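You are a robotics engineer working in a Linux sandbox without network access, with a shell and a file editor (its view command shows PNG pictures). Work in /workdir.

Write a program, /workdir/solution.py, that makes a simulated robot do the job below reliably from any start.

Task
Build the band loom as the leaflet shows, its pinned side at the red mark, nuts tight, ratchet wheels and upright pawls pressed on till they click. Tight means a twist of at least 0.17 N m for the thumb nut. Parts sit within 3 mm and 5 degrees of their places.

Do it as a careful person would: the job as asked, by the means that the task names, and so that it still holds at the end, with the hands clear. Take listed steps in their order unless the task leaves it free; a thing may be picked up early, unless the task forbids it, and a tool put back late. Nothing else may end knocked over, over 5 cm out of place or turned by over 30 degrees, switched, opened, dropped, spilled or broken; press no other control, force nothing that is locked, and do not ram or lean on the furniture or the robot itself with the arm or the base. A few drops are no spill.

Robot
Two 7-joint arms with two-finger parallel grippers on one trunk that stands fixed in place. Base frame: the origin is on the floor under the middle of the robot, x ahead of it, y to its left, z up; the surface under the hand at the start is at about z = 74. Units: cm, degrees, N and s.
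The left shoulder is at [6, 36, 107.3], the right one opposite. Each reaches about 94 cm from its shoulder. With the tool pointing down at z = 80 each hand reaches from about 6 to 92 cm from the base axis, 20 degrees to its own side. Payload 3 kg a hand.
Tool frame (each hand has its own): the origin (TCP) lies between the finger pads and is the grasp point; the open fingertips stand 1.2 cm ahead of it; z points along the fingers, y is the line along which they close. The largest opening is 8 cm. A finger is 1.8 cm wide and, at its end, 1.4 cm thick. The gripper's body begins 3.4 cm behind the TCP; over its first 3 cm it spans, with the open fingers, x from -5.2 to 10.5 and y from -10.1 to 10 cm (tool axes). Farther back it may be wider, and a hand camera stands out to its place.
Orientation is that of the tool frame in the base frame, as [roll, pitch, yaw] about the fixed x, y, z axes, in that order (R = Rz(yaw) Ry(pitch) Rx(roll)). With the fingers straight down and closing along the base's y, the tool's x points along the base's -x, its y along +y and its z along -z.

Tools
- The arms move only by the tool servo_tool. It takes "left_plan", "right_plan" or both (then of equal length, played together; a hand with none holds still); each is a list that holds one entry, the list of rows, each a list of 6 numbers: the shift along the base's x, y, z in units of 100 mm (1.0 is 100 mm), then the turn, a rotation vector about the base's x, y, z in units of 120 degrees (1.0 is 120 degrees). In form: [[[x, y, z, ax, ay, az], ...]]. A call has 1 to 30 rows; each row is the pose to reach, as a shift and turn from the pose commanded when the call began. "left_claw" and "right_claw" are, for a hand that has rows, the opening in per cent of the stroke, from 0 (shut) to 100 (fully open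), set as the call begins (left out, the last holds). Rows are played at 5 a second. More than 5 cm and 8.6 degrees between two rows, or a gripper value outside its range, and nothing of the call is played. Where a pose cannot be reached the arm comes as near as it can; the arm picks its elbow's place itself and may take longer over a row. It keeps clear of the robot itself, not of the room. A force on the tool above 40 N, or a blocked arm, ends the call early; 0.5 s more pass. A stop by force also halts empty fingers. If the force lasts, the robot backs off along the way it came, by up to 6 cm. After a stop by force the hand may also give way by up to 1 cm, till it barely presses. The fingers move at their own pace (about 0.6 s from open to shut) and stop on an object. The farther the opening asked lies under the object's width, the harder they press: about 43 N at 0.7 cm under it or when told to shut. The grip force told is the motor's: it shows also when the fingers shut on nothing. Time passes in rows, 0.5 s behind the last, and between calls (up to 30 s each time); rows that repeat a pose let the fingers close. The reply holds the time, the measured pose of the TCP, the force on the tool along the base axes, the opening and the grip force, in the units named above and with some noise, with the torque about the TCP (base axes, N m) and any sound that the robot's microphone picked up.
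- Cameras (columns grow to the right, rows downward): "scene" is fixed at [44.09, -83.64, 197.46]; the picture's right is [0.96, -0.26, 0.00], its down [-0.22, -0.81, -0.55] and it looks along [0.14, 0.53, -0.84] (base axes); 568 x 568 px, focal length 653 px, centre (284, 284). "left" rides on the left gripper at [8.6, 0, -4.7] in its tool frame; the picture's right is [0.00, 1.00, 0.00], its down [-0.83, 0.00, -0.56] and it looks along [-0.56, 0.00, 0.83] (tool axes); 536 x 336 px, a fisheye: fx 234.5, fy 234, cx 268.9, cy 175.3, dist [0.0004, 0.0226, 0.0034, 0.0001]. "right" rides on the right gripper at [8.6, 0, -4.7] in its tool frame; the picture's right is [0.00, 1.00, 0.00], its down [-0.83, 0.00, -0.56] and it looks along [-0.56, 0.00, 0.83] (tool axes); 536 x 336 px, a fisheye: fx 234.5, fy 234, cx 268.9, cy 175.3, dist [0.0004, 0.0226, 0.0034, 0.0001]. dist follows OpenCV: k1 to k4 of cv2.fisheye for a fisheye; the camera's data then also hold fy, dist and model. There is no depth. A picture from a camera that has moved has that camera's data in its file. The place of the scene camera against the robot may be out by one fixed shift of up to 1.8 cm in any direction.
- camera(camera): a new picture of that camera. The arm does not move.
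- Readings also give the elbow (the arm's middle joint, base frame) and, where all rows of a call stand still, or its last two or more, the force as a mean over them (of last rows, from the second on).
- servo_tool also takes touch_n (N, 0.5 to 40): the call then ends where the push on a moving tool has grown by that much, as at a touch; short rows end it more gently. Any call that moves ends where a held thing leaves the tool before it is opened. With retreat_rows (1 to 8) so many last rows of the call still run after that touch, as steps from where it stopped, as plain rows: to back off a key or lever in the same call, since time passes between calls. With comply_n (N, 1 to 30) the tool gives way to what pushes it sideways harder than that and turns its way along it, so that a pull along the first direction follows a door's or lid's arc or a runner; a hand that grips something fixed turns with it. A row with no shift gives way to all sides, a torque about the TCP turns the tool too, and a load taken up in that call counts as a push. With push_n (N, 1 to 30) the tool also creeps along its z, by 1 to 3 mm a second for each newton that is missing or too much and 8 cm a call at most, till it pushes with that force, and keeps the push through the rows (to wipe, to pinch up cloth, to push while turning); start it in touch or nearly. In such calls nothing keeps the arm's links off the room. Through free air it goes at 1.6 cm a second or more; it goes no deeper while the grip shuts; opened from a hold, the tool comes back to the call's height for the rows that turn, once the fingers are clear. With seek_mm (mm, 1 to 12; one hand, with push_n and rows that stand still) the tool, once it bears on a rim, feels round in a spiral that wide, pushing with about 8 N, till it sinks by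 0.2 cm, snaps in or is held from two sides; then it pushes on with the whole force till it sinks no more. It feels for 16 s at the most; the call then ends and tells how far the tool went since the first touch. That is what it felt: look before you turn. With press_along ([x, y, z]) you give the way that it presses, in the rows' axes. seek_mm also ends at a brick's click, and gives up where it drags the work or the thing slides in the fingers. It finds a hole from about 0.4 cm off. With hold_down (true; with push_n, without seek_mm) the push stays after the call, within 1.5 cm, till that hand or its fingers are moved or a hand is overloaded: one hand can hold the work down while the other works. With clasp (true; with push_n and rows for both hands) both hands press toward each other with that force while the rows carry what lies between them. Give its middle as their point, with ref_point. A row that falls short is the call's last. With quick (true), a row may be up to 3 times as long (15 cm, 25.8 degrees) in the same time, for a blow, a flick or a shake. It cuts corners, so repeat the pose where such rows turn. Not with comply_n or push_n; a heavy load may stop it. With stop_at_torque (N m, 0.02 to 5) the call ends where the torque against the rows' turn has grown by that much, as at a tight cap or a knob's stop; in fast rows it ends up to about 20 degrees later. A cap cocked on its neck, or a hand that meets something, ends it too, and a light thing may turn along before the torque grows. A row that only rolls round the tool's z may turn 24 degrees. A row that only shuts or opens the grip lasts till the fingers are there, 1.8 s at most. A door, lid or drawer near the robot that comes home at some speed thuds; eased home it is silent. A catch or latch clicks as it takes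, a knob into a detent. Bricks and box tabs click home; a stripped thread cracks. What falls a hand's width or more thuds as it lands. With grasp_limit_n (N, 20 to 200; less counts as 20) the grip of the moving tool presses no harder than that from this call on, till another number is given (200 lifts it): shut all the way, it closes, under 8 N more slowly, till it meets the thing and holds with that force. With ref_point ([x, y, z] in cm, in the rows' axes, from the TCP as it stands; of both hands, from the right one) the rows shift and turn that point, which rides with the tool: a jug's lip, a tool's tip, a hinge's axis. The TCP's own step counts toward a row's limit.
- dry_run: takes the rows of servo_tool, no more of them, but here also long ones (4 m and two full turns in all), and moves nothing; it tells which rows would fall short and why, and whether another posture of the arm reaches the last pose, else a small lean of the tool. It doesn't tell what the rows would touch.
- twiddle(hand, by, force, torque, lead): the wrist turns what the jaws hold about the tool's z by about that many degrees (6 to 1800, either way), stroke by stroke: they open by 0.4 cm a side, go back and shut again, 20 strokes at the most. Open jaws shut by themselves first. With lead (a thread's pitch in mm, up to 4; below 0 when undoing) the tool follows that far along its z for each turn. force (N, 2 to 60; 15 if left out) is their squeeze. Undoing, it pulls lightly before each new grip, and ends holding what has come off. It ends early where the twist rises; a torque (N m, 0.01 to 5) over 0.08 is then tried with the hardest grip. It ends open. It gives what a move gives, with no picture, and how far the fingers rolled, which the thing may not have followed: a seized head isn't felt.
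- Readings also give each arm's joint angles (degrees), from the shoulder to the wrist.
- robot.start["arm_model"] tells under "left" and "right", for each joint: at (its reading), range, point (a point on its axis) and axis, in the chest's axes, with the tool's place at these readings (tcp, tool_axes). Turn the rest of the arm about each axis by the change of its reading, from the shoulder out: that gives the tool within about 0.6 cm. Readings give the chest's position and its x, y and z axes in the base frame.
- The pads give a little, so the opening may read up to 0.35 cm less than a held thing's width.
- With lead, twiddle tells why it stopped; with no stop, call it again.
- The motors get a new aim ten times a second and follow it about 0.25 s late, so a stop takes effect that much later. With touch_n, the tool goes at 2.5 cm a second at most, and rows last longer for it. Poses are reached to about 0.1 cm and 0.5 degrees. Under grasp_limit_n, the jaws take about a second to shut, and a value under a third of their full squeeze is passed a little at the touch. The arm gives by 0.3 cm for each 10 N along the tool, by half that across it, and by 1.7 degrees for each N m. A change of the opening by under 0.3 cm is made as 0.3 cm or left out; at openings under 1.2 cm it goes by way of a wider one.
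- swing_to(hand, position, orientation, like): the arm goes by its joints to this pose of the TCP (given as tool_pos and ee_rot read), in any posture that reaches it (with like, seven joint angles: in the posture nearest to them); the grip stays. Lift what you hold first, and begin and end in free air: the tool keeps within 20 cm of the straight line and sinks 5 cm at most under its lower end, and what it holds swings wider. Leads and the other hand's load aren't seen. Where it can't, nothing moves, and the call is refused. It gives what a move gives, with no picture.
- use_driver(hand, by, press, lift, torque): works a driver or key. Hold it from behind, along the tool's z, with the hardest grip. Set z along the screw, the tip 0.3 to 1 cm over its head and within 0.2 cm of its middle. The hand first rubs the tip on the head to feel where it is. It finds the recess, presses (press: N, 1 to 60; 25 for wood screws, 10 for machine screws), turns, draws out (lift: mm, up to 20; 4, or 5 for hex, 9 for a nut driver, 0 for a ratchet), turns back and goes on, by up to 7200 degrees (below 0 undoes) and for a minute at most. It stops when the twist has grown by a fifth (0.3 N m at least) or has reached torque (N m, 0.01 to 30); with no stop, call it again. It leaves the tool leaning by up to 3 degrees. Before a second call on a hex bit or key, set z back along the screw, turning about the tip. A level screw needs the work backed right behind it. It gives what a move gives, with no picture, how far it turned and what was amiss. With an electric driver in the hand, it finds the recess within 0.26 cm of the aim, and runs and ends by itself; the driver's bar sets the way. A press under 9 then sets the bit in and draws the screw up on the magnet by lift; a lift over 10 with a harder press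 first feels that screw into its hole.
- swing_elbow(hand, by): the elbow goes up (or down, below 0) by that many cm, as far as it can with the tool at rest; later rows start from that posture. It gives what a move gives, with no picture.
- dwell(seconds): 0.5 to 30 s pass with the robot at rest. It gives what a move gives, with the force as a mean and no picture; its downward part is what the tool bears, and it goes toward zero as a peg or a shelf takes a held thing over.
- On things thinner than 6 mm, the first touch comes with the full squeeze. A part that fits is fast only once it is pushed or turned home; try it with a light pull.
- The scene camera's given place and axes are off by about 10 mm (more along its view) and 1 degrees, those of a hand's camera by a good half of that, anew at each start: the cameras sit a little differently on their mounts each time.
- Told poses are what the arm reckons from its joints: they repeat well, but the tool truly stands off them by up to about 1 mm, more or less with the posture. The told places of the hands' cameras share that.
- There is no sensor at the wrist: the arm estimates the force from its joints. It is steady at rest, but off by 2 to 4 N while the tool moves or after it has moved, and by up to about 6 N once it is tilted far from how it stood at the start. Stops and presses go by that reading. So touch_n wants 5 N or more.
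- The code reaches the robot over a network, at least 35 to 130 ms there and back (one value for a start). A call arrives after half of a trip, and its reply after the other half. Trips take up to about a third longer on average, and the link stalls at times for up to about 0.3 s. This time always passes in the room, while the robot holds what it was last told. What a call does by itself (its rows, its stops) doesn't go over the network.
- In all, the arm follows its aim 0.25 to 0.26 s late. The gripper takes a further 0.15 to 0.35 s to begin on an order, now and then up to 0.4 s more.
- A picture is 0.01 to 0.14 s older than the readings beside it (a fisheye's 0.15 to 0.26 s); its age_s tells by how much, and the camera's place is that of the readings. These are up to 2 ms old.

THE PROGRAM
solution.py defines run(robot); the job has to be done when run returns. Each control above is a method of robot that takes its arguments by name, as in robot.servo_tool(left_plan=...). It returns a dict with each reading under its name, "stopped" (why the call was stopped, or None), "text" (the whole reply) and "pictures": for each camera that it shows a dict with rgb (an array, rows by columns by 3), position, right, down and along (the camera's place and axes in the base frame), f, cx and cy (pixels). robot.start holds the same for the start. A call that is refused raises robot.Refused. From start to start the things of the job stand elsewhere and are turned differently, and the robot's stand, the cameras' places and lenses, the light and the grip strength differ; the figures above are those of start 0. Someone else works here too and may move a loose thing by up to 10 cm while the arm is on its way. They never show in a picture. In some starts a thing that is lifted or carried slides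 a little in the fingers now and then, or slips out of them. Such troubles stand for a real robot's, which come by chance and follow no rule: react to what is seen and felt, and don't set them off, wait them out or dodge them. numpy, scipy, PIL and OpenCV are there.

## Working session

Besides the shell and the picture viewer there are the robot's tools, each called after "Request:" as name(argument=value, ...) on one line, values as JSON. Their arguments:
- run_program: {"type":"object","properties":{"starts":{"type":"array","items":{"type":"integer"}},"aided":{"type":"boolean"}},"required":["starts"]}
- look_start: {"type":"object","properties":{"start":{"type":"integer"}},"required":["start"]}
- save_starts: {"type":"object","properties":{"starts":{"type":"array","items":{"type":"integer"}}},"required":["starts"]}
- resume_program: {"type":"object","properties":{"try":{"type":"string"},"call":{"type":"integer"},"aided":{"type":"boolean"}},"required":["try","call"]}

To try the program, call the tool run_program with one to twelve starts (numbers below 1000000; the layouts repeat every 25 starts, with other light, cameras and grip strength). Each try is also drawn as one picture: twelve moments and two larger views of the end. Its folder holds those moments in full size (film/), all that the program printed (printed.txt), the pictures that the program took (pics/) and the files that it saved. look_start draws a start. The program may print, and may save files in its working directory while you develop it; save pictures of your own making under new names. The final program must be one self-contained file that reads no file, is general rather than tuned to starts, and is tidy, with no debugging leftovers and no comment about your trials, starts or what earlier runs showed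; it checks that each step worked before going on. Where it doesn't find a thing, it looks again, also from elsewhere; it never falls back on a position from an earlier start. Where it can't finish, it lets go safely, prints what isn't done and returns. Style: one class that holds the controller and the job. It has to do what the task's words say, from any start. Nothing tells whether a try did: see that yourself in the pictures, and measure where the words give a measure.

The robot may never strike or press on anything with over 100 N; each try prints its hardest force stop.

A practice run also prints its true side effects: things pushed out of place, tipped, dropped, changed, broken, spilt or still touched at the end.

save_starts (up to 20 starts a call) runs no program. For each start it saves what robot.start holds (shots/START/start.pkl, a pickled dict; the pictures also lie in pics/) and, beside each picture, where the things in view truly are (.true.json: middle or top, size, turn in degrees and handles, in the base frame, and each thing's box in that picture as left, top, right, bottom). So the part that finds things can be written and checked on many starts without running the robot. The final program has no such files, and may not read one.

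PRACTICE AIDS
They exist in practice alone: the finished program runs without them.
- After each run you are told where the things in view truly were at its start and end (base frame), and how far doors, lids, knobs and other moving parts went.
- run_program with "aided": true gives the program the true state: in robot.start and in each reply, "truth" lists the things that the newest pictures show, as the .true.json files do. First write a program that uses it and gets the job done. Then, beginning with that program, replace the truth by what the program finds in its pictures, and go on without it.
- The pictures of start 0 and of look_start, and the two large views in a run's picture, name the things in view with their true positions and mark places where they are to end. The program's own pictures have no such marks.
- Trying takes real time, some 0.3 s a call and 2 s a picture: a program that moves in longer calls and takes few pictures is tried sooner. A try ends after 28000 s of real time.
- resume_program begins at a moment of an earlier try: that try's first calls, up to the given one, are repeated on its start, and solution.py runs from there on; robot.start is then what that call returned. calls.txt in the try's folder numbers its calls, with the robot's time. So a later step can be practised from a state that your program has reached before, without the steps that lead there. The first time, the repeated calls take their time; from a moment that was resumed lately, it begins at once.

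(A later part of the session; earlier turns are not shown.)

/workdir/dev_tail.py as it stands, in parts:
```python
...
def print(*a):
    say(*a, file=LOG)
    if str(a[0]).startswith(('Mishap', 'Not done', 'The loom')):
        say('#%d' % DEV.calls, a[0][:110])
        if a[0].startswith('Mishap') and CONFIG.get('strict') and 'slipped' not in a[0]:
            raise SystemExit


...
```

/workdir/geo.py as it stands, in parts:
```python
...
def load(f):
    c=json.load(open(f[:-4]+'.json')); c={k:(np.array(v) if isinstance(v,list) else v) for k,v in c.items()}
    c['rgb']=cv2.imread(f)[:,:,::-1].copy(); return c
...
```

```bash
cd /workdir && sed -n 351,700p src/h_builder.py
```

```text
        self.load[hand] = None
        self.set_fingers(self.width(hand) + GAPE + 0.1, hand)
        self.go(hand, self.aim[hand] @ shift(z=-back), 1.5, rest=2)

    def set_down(self, hand, goal):
        """Stands the held part on the table."""
        load = self.load[hand]
        self.travel(hand, moved(goal, 2 * UP) @ inverse(load.held))
        self.refit_load(hand, [self.look(hand)])
        self.go(hand, moved(goal, 1.5 * UP) @ inverse(load.held))
        self.go(hand, moved(goal, -0.2 * UP) @ inverse(load.held), 0.25, touch_n=6)
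        self.let_go(hand)
        load.part.pose, load.part.astray = goal, False

    def drag(self, part):
        """With shut fingers on its top, draws a part away from what leaves no room to take it."""
        plan = plan_drag(part, self.things, self.table)
        if plan is None:
            raise RuntimeError("the %s is out of reach" % part.kind)
        hand, tool, way = plan
        self.park(OTHER[hand])
        self.travel(hand, moved(tool, 2 * UP), 0.01)
        self.go(hand, moved(tool, -0.6 * UP), 0.25, touch_n=6)
        self.go(hand, moved(self.aim[hand], way), 0.5, push_n=6, press_along=[0, 0, -1])
        self.go(hand, moved(self.aim[hand], 5 * UP), 1.5, **self.claws(OPEN, hand))
        self.find_part(part)

    def fetch(self, parts, goals, hands=HANDS):
        """Takes one of some parts, first of all one that has gone astray, in a grip that serves at one of some goals.
        Gives the hand and that goal."""
        for _ in range(8):
            near = np.array([self.base.pose[0, 3] + 8, self.base.pose[1, 3] / 2])
            plans = [(plan_carry(part, goals, self.things, free_places(part, self.things, self.table, near), hands), part) for part in parts]
            plan, part = min(plans, key=lambda pair: (pair[0] is None, not pair[1].astray, pair[0] and pair[0].cost))
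            if plan is None:
                self.drag(part)
            elif self.pick(part, plan.first or plan):
                if plan.first:
                    self.take_over(part, plan)
                if any(plan.goal is goal for goal in goals):
                    return plan.take.hand, plan.goal
                self.set_down(plan.take.hand, plan.goal)
        raise RuntimeError("no %s could be taken" % parts[0].kind)

    # ------------------------------------------------------------ the building site

    def slide_base(self, path):
        """Draws the base along the first part of a path, with each hand on a stud."""
        leg, grips_ = plan_slide(path, [thing for thing in self.things if thing is not self.base])
        if not leg:
            raise RuntimeError("the base cannot be drawn to the table's edge")
        for hand in HANDS:
            self.park(hand)
        for hand in HANDS:
            self.travel(hand, self.base.pose @ grips_[hand] @ shift(z=-HOVER), 2.5)
        if not self.refit([self.look(hand) for hand in HANDS], self.base):
            return self.find_again("right", self.base)
        self.play({hand: stretch_of(hand, self.aim[hand], self.base.pose @ grips_[hand], 0.8) for hand in HANDS}, touch_n=9)
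        self.set_fingers(0, *HANDS)
        leg = slide_of(self.base.pose, leg[1]) + leg[2:]
        self.play({hand: [pose @ grips_[hand] for pose in leg] for hand in HANDS}, rest=1)
        self.base.pose = min(leg, key=lambda pose: sum(np.abs(gap(pose @ grips_[hand], self.tool(hand))).sum() for hand in HANDS))
        self.set_fingers(2.5, *HANDS)
        self.play({hand: stretch_of(hand, self.aim[hand], self.aim[hand] @ shift(z=-HOVER), 1.5) for hand in HANDS}, rest=2)
        if not self.refit([self.look(hand) for hand in HANDS], self.base):
            self.find_again("right", self.base)

    def prepare_site(self):
        """Brings the base to the table's edge, red mark to the front, where both hands can work all round it."""
        for _ in range(12):
            path = plan_site(self.base, self.things, self.table)
            if (np.abs(gap(self.base.pose, path[-1])) < (0.6, 2.5, 9, 9, 9, 2)).all():
                return
            loose = [thing for thing in self.things if thing.kind in WIDTH and thing.rack is None]
            in_way = [thing for thing in loose if min(footprint_room(self.base, pose, cloud([thing])) for pose in path) < 2.9]
            if not in_way:
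                self.slide_base(path)
                continue
            thing, ghosts = in_way[0], [new_thing("base", pose) for pose in path[::-3]]
            places = free_places(thing, self.things + ghosts, self.table, (68, 70) if thing.kind == "rail" else thing.pose[:2, 3], 4.5)
            self.set_down(*self.fetch([thing], list(islice(places, 10))))
        raise RuntimeError("the base does not come to the table's edge")

    # ------------------------------------------------------------ seating parts

    def hover(self, hand, seat):
        """Brings the held part before its seat."""
        load = self.load[hand]
        goal = self.base.pose @ seat @ shift(z=ENTRY[load.part.kind] + 1.0) @ inverse(load.held)
        if np.linalg.norm(gap(self.aim[hand], goal)[:3]) > 3:
            self.travel(hand, goal)

    def sight(self, hand, seat):
        """Brings the held part before its seat and measures where both are. From there a rail hides its studs,
        so with a rail the loom is measured from high over its middle."""
        load = self.load[hand]
        if load.part.kind == "rail":
            self.travel(hand, within_reach(hand, self.base.pose @ shift(z=20) @ inverse(load.held)))
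        else:
            self.hover(hand, seat)
        views = [self.look(hand)]
        self.refit_load(hand, views)
        self.refit_loom(views)
        if load.part.kind == "rail":
            self.hover(hand, seat)
            self.refit_load(hand, [self.look(hand)])

    def press(self, hand, way, spiral, force):
        """Feels round for a seat and pushes the held part in. Where the other hand holds the loom, both give a little."""
        holder = self.tool(OTHER[hand])
        self.play({hand: [self.aim[hand]] * 3}, seek_mm=spiral, push_n=force, press_along=way.tolist())
        given = gap(holder, self.tool(OTHER[hand]))[:3] * (1, 1, 0)
        put_at(self.group(self.base), moved(self.base.pose, given))
        self.aim[OTHER[hand]] = moved(self.aim[OTHER[hand]], given)

    def insert(self, hand, seat, clicks=False):
        """Leads the held part into its seat, feeling round for it if need be, till it is home and, if it is to, has clicked."""
        load = self.load[hand]
        part, entry = load.part, ENTRY[load.part.kind]

        def home():
            return (inverse(self.base.pose @ seat) @ part.pose)[2, 3] < (0.6 if clicks else 0.3) and (self.clicked or not clicks)

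        for spiral in (3, 4, 6):
            self.sight(hand, seat)
            goal = self.base.pose @ seat
            way, others = -goal[:3, 2], cloud([thing for thing in self.things if thing is not part])
            if load.slid and (part.kind == "rail" or hold_cost(hand, part, goal, inverse(load.held), others) == np.inf):
                raise RuntimeError("the %s has slid in the fingers" % part.kind)
            self.line_up(hand, goal @ shift(z=entry + 0.4), way)
            start, self.clicked = self.aim[hand], False
            self.go(hand, moved(start, way * (entry + 0.55)), 0.25, touch_n=7)
            for _ in range(1 + clicks):
                if not home():
                    self.press(hand, way, spiral, 30 if clicks else 8)
            if home():
                return
            self.go(hand, moved(start, -0.6 * way), 0.5, rest=2)
        raise RuntimeError("the %s did not go home" % part.kind)

    def loose(self, kind):
        return [thing for thing in self.things if thing.kind == kind and thing.rack is not self.base]

    def leave_seated(self, hand, seat, back=HOVER):
        """Lets go of a part that is in its seat, and gives the part."""
        part = self.load[hand].part
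        part.rack, part.pose, part.astray = self.base, self.base.pose @ seat, False
        self.let_go(hand, back)
        return part

    def sits(self, views, part):
        """Whether a seated part is seen in its seat."""
        seat = inverse(self.base.pose) @ part.pose
        self.refit_loom(views)
        found = fit(views, self.things, [[part]], (0.15, 0.15, 0.15, 2, 2, 3), (0.1, 0.1, 0.1, 0.5, 0.5, 2))[0]
        off, part.pose = gap(np.eye(4), inverse(self.base.pose @ seat) @ part.pose), self.base.pose @ seat
        return found.share > 0.4 and (np.abs(off[:5]) < (0.6, 0.6, 0.6, 5, 5)).all()

    def confirm(self, hand, part):
        """Looks again from two sides at a part that was not seen in its seat. If it isn't there, it is lost."""
        if not any(self.sits([self.view_of(hand, part.pose[:3, 3], side, 94)], part) for side in (0, 90)):
            part.rack, part.lost = None, True
            raise RuntimeError("the %s is not in its seat" % part.kind)

    def set_in(self, kind, seat):
        hand, _ = self.fetch(self.loose(kind), [self.base.pose @ seat])
        self.insert(hand, seat)
        part = self.leave_seated(hand, seat)
        if not self.sits([self.look(hand)], part):
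            self.confirm(hand, part)

    # ------------------------------------------------------------ nuts

    def take_nut(self, seat):
        """Shuts the nearer hand on the nut that is on a stud. Gives the hand and the nut."""
        centre = (self.base.pose @ seat)[:3, 3]
        nut = min((thing for thing in self.things if thing.kind == "nut"), key=lambda thing: np.linalg.norm(thing.pose[:3, 3] - centre))
        hand = nearer_hand(centre)
        self.park(OTHER[hand])
        hold = inverse(nut.pose) @ over_nut(hand, nut, SPIN_RANGE[hand][1] - 20)
        if not self.grasp(nut, Record(hand=hand, hold=hold, width=WIDTH["nut"])):
            raise RuntimeError("a nut could not be taken to turn it")
        return hand, nut

    def nut_height(self, nut):
        return (inverse(self.base.pose) @ nut.pose)[2, 3] - RAIL_TOP

    def roll_over(self, hand, nut, spin, **options):
        """Rolls the hand over a nut till its last joint stands at an angle."""
        first = arm_of(hand, self.aim[hand]).spin
        rolls = np.linspace(first, spin, int(abs(spin - first) / 23) + 2)
        return self.play({hand: [over_nut(hand, nut, roll) for roll in rolls]}, **options)

    def wind_back(self, hand, nut, spin):
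        """Opens the fingers and rolls them round a nut."""
        self.set_fingers(WIDTH["nut"] + GAPE, hand)
        if not self.roll_over(hand, nut, spin, rest=1):
            raise RuntimeError("the hand cannot turn round a nut")

    def turn_nut(self, hand, nut, angle):
        """Turns a nut clockwise in one stroke. Tells whether no twist stopped that."""
        high = SPIN_RANGE[hand][1] - 20
        if arm_of(hand, self.aim[hand]).spin < high - 10:
            self.wind_back(hand, nut, high)
        if self.width(hand) > WIDTH["nut"] + 0.3:
            self.set_fingers(0, hand)
        if abs(self.width(hand) - WIDTH["nut"]) > 0.3:
            raise RuntimeError("the fingers missed a nut")
        free = self.roll_over(hand, nut, high - angle, stop_at_torque=0.3)
        nut.pose = nut.pose @ shift(z=-min(self.nut_height(nut), PITCH * (high - arm_of(hand, self.tool(hand)).spin) / 360))
        return free

    def run_down(self, kind, seat):
        """Runs a nut nearly down. Tightened alone, it would lever up the rail's other end."""
        hand, nut = self.take_nut(seat)
        for _ in range(16):
            angle = (self.nut_height(nut) - SNUG_NUT) / PITCH * 360
            if angle < 60:
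                return self.let_go(hand)
            self.turn_nut(hand, nut, min(angle, STROKE))
        raise RuntimeError("a nut does not run down")

    def tighten(self, kind, seat):
        """Turns a nut on till the wrist, turning slowly, feels the twist asked for."""
        hand, nut = self.take_nut(seat)
        for _ in range(8):
            if self.nut_height(nut) < 0.01:
                self.wind_back(hand, nut, np.mean(SPIN_RANGE[hand]))
                self.note(self.robot.twiddle(hand=hand, by=45, force=50, torque=TIGHT))
                self.aim[hand] = self.tool(hand)
                if "torque asked" in (self.readings["stopped"] or ""):
                    return self.let_go(hand)
            if not (self.turn_nut(hand, nut, STROKE) and self.turn_nut(hand, nut, STROKE)):
                nut.pose = nut.pose @ shift(z=-self.nut_height(nut))
        raise RuntimeError("a nut does not come tight")

    # ------------------------------------------------------------ wheels and pawls

    def press_on(self, kind, seat):
        """One hand presses a part on from the front, while the other holds the loom by the rail behind it."""
        rail = max((thing for thing in self.things if thing.kind == "rail"), key=lambda thing: thing.pose[0, 3])
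        backing = plan_backing(rail, self.base.pose @ seat, self.things)
        hand, _ = self.fetch(self.loose(kind), [self.base.pose @ seat], [OTHER[holder] for holder in backing])
        holder = OTHER[hand]
        self.park(hand)
        self.swing(hand, AHEAD[hand], AHEAD_POSTURE)
        self.hover(hand, seat)
        if not self.grasp(rail, backing[holder]):
            raise RuntimeError("the loom could not be held")
        self.insert(hand, seat, clicks=True)
        part = self.leave_seated(hand, seat, 3.0)
        self.let_go(holder)
        sits = self.sits([self.look(side) for side in HANDS], part)
        self.clear_hands()
        if not sits:
            self.confirm(hand, part)

    # ------------------------------------------------------------ the whole job

    def put_away(self, hand):
        """Stands the held part on a free place where it can be taken anew, or else lays it back where it came from."""
        load = self.load[hand]
        part, grip = load.part, Record(width=self.width(hand), gape=GAPE)
        points = cloud([thing for thing in self.things if thing is not part])
        for rest in free_places(part, self.things, self.table, self.base.pose[:2, 3] + (10, 0), 3.5):
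            for _, likeness in likenesses(part.kind):
                if (hold_cost(hand, part, rest @ likeness, inverse(load.held), points, grip) < 2.5
                        and any(hold.cost < 2.5 for hold in holds(part, rest, points, choices_for(part.kind)).values())):
                    self.set_down(hand, rest @ likeness)
                    part.pose = rest
                    return
        self.set_down(hand, load.origin)
        part.lost = True

    def clear_hands(self):
        """Empties the hands and takes them out of the way, from wherever they are."""
        for hand in HANDS:
            if not self.load[hand] and self.aim[hand][2, 3] < 95 and not points_ahead(self.aim[hand]):
                self.let_go(hand)
                self.go(hand, within_reach(hand, moved(self.aim[hand], max(0.0, 96 - self.aim[hand][2, 3]) * UP)))
        for hand in sorted(HANDS, key=lambda side: (points_ahead(self.aim[side]), bool(self.load[side]))):
            if points_ahead(self.aim[hand]):
                self.go(hand, self.aim[hand] @ shift(z=-2.5), 0.5)
                self.travel(hand, AHEAD[hand])
            if points_ahead(self.aim[hand]) or np.abs(self.readings[hand + "_joint angles"][:5:2]).max() > 88:
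                self.swing(hand, PARKING[hand], DOWN_POSTURE)
            if self.load[hand]:
                self.put_away(hand)
            self.park(hand)

    def attempt(self, action, *arguments):
        """Does one step. After a mishap it clears the hands, looks for what is lost and at the loom, and tries again.
        Tells whether the step is done."""
        for failures in range(6):
            try:
                if failures:
                    self.clear_hands()
                    for part in self.things:
                        if part.lost:
                            self.find_part(part)
                    self.find_again("right", self.base, moved_away=False)
                action(*arguments)
                return True
            except (RuntimeError, self.robot.Refused) as mishap:
                print("Mishap: %s." % mishap)
        return False

    def build(self):
        self.survey()
        left = list(STEPS)
        if self.attempt(self.prepare_site):
            while left and self.attempt(self.assemble, *left[0]):
                left.pop(0)
        self.clear_hands()
        print("Not done: %s." % ", ".join("%s %s" % step[:2] for step in left) if left else "The loom is built.")

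    def assemble(self, action, kind, seat):
        {"set in": self.set_in, "run down": self.run_down, "tighten": self.tighten, "press on": self.press_on}[action](kind, seat)


def run(robot):
    LoomBuilder(robot).build()
```

```bash
cd /workdir && cat ed.py dev.py && ls runs | tail -20 && grep -H "FIND AGAIN\|found .* moved" runs/0{29,30}_*/log.txt | head -30; python3 -c "
import pickle
S=pickle.load(open('scenes25.pkl','rb')); print(list(S)); print(S[list(S)[0]].keys()); print(S[list(S)[0]]['things'][:2])"
```

```text
class Edit:
    def __init__(s,p): s.p='/workdir/'+p; s.t=open(s.p).read()
    def __enter__(s): return s
    def __exit__(s,e,*a):
        if e is None: open(s.p,'w').write(s.t)
    def sub(s,a,b):
        assert s.t.count(a)==1,(s.t.count(a),a)
        s.t=s.t.replace(a,b)
    def between(s,a,b,new):
        assert s.t.count(a)==1,(s.t.count(a),a)
        i=s.t.index(a); j=s.t.index(b,i+1) if b else len(s.t); s.t=s.t[:i]+new+s.t[j:]
import glob, json, pickle, sys, os
import numpy as np, cv2
def lib(parts='abcd'):
    g={}
    src=''.join(open(f).read() for f in sorted(glob.glob('/workdir/src/*.py')) if os.path.basename(f)[0] in parts)
    exec(compile(src,'lib','exec'),g); return g
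027_start7
027_start8
028_start4
029_start29
029_start32
029_start33
029_start61
030_start26
030_start27
030_start34
030_start35
030_start37
030_start38
030_start39
030_start40
030_start45
030_start46
030_start48
030_start49
031_start0
runs/029_start29/log.txt:   FIND AGAIN base
runs/029_start29/log.txt:   found base moved [0.1, 0.1, -0.1, -0.0, -0.1, 0.1]
runs/029_start29/log.txt:   FIND AGAIN base
runs/029_start29/log.txt:   found base moved [-0.0, 0.0, -0.1, -0.0, -0.0, 0.0]
runs/029_start29/log.txt:   FIND AGAIN base
runs/029_start29/log.txt:   found base moved [0.0, 0.0, -0.0, -0.0, -0.0, -0.0]
runs/029_start29/log.txt:   FIND AGAIN rail
runs/029_start29/log.txt:   found rail moved [1.6, 1.5, 0.0, 0.0, -0.0, 0.8]
runs/029_start33/log.txt:   FIND AGAIN base
runs/029_start33/log.txt:   found base moved [0.0, -0.1, -0.0, -0.0, -0.1, 0.0]
runs/029_start33/log.txt:   FIND AGAIN board
runs/029_start33/log.txt:   found board moved [-0.1, 3.1, -0.0, -0.0, 0.0, -0.1]
runs/030_start26/log.txt:   FIND AGAIN base
runs/030_start26/log.txt:   found base moved [-0.0, 0.0, -0.0, -0.0, -0.1, -0.1]
runs/030_start26/log.txt:   FIND AGAIN base
runs/030_start26/log.txt:   found base moved [-0.0, -0.0, -0.0, -0.0, -0.0, 0.0]
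runs/030_start26/log.txt:   FIND AGAIN base
runs/030_start26/log.txt:   found base moved [0.0, 0.0, 0.0, -0.0, -0.0, -0.0]
runs/030_start26/log.txt:   FIND AGAIN base
runs/030_start26/log.txt:   found base moved [0.0, 0.0, 0.0, 0.0, -0.0, 0.0]
runs/030_start27/log.txt:   FIND AGAIN base
runs/030_start27/log.txt:   found base moved [-0.0, 0.1, 0.0, -0.0, 0.0, 0.0]
runs/030_start27/log.txt:   FIND AGAIN base
runs/030_start27/log.txt:   found base moved [-0.1, -0.0, -0.0, -0.0, 0.0, 0.2]
runs/030_start27/log.txt:   FIND AGAIN base
runs/030_start27/log.txt:   found base moved [-0.1, -0.0, -0.0, 0.0, 0.0, 0.2]
runs/030_start27/log.txt:   FIND AGAIN base
runs/030_start27/log.txt:   found base moved [-0.1, -0.0, -0.0, -0.0, 0.0, 0.1]
runs/030_start34/log.txt:   FIND AGAIN base
runs/030_start34/log.txt:   found base moved [-0.1, -0.2, 0.1, -0.1, 0.0, -0.1]
[3, 11, 4, 5, 7, 8, 1, 2, 9, 10, 12, 13, 14, 15, 20, 21, 23, 24, 0, 6, 16, 17, 18, 19, 22]
dict_keys(['things', 'hull', 'clutter'])
[('base', array([[-8.49904158e-04,  9.99999616e-01, -2.13924076e-04,
         7.63648407e+01],
       [-9.99999497e-01, -8.49789957e-04,  5.33366182e-04,
        -1.63479330e+01],
       [ 5.33184187e-04,  2.14377279e-04,  9.99999835e-01,
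         7.40178679e+01],
       [ 0.00000000e+00,  0.00000000e+00,  0.00000000e+00,
         1.00000000e+00]])), ('panel rack', array([[ 9.96269833e-01, -8.62890700e-02, -7.85431028e-04,
         8.13507034e+01],
       [ 8.62882816e-02,  9.96269721e-01, -9.87834982e-04,
         1.05008084e+01],
       [ 8.67740513e-04,  9.16376699e-04,  9.99999204e-01,
         7.39783737e+01],
       [ 0.00000000e+00,  0.00000000e+00,  0.00000000e+00,
         1.00000000e+00]]))]
```

```bash
cd /workdir && grep -H "found .* moved" runs/0*/log.txt | awk -F'[][]' '{split($2,a,","); if (sqrt(a[1]^2+a[2]^2)>1.0) print}' | head -30; grep -H "Mishap" runs/0{29,30}_*/log.txt | cut -c1-150 | head -80
```

```text
runs/026_start0/log.txt:   found pawl moved [6.0, -0.4, -0.0, -0.0, -0.0, -36.6]
runs/029_start29/log.txt:   found rail moved [1.6, 1.5, 0.0, 0.0, -0.0, 0.8]
runs/029_start33/log.txt:   found board moved [-0.1, 3.1, -0.0, -0.0, 0.0, -0.1]
runs/030_start37/log.txt:   found rail moved [1.1, -3.6, -0.0, 0.0, -0.0, 173.9]
runs/030_start39/log.txt:   found nut moved [0.4, -9.1, -0.0, -0.0, 0.0, -0.3]
runs/029_start29/log.txt:Mishap: the plain slipped from the fingers.
runs/029_start29/log.txt:Mishap: the rail slipped from the fingers.
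runs/029_start29/log.txt:Mishap: the rail slipped from the fingers.
runs/029_start29/log.txt:Mishap: the rail did not go in.
runs/029_start33/log.txt:Mishap: the board slipped from the fingers.
runs/029_start33/log.txt:Mishap: a nut came off its stud.
runs/029_start61/log.txt:Mishap: the rail did not go in.
runs/030_start26/log.txt:Mishap: no heddle could be taken.
runs/030_start26/log.txt:Mishap: no heddle could be taken.
runs/030_start26/log.txt:Mishap: no heddle could be taken.
runs/030_start26/log.txt:Mishap: no heddle could be taken.
runs/030_start26/log.txt:Mishap: no heddle could be taken.
runs/030_start27/log.txt:Mishap: row 1 steps farther than a row can; nothing moved.
runs/030_start27/log.txt:Mishap: a nut could not be taken to turn it.
runs/030_start27/log.txt:Mishap: a nut could not be taken to turn it.
runs/030_start27/log.txt:Mishap: a nut could not be taken to turn it.
runs/030_start27/log.txt:Mishap: a nut could not be taken to turn it.
runs/030_start34/log.txt:Mishap: no roller could be taken.
runs/030_start34/log.txt:Mishap: no roller could be taken.
runs/030_start34/log.txt:Mishap: no roller could be taken.
runs/030_start34/log.txt:Mishap: no roller could be taken.
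runs/030_start34/log.txt:Mishap: no roller could be taken.
runs/030_start35/log.txt:Mishap: the board has slid in the fingers.
runs/030_start35/log.txt:Mishap: no board could be taken.
runs/030_start35/log.txt:Mishap: no board could be taken.
runs/030_start35/log.txt:Mishap: no board could be taken.
runs/030_start35/log.txt:Mishap: no board could be taken.
runs/030_start37/log.txt:Mishap: the rail slipped from the fingers.
runs/030_start37/log.txt:Mishap: no rail could be taken.
runs/030_start37/log.txt:Mishap: no rail could be taken.
runs/030_start37/log.txt:Mishap: no rail could be taken.
runs/030_start37/log.txt:Mishap: no rail could be taken.
runs/030_start38/log.txt:Mishap: the board slipped from the fingers.
runs/030_start38/log.txt:Mishap: no board could be taken.
runs/030_start38/log.txt:Mishap: no board could be taken.
runs/030_start38/log.txt:Mishap: no board could be taken.
runs/030_start38/log.txt:Mishap: no board could be taken.
runs/030_start38/log.txt:Mishap: no board could be taken.
runs/030_start39/log.txt:Mishap: the board slipped from the fingers.
runs/030_start40/log.txt:Mishap: the nut slipped from the fingers.
runs/030_start40/log.txt:Mishap: no nut could be taken.
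runs/030_start40/log.txt:Mishap: no nut could be taken.
runs/030_start40/log.txt:Mishap: no nut could be taken.
runs/030_start40/log.txt:Mishap: no nut could be taken.
runs/030_start40/log.txt:Mishap: no nut could be taken.
runs/030_start45/log.txt:Mishap: no heddle could be taken.
runs/030_start45/log.txt:Mishap: no heddle could be taken.
runs/030_start45/log.txt:Mishap: no heddle could be taken.
runs/030_start45/log.txt:Mishap: no heddle could be taken.
runs/030_start45/log.txt:Mishap: no heddle could be taken.
runs/030_start46/log.txt:Mishap: the board has slid in the fingers.
runs/030_start46/log.txt:Mishap: no heddle could be taken.
runs/030_start46/log.txt:Mishap: no heddle could be taken.
runs/030_start46/log.txt:Mishap: no heddle could be taken.
runs/030_start46/log.txt:Mishap: no heddle could be taken.
runs/030_start46/log.txt:Mishap: no heddle could be taken.
runs/030_start48/log.txt:Mishap: no heddle could be taken.
runs/030_start48/log.txt:Mishap: no heddle could be taken.
runs/030_start48/log.txt:Mishap: no heddle could be taken.
runs/030_start48/log.txt:Mishap: no heddle could be taken.
runs/030_start48/log.txt:Mishap: no heddle could be taken.
runs/030_start49/log.txt:Mishap: no heddle could be taken.
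runs/030_start49/log.txt:Mishap: no heddle could be taken.
runs/030_start49/log.txt:Mishap: no heddle could be taken.
runs/030_start49/log.txt:Mishap: no heddle could be taken.
runs/030_start49/log.txt:Mishap: no heddle could be taken.
```

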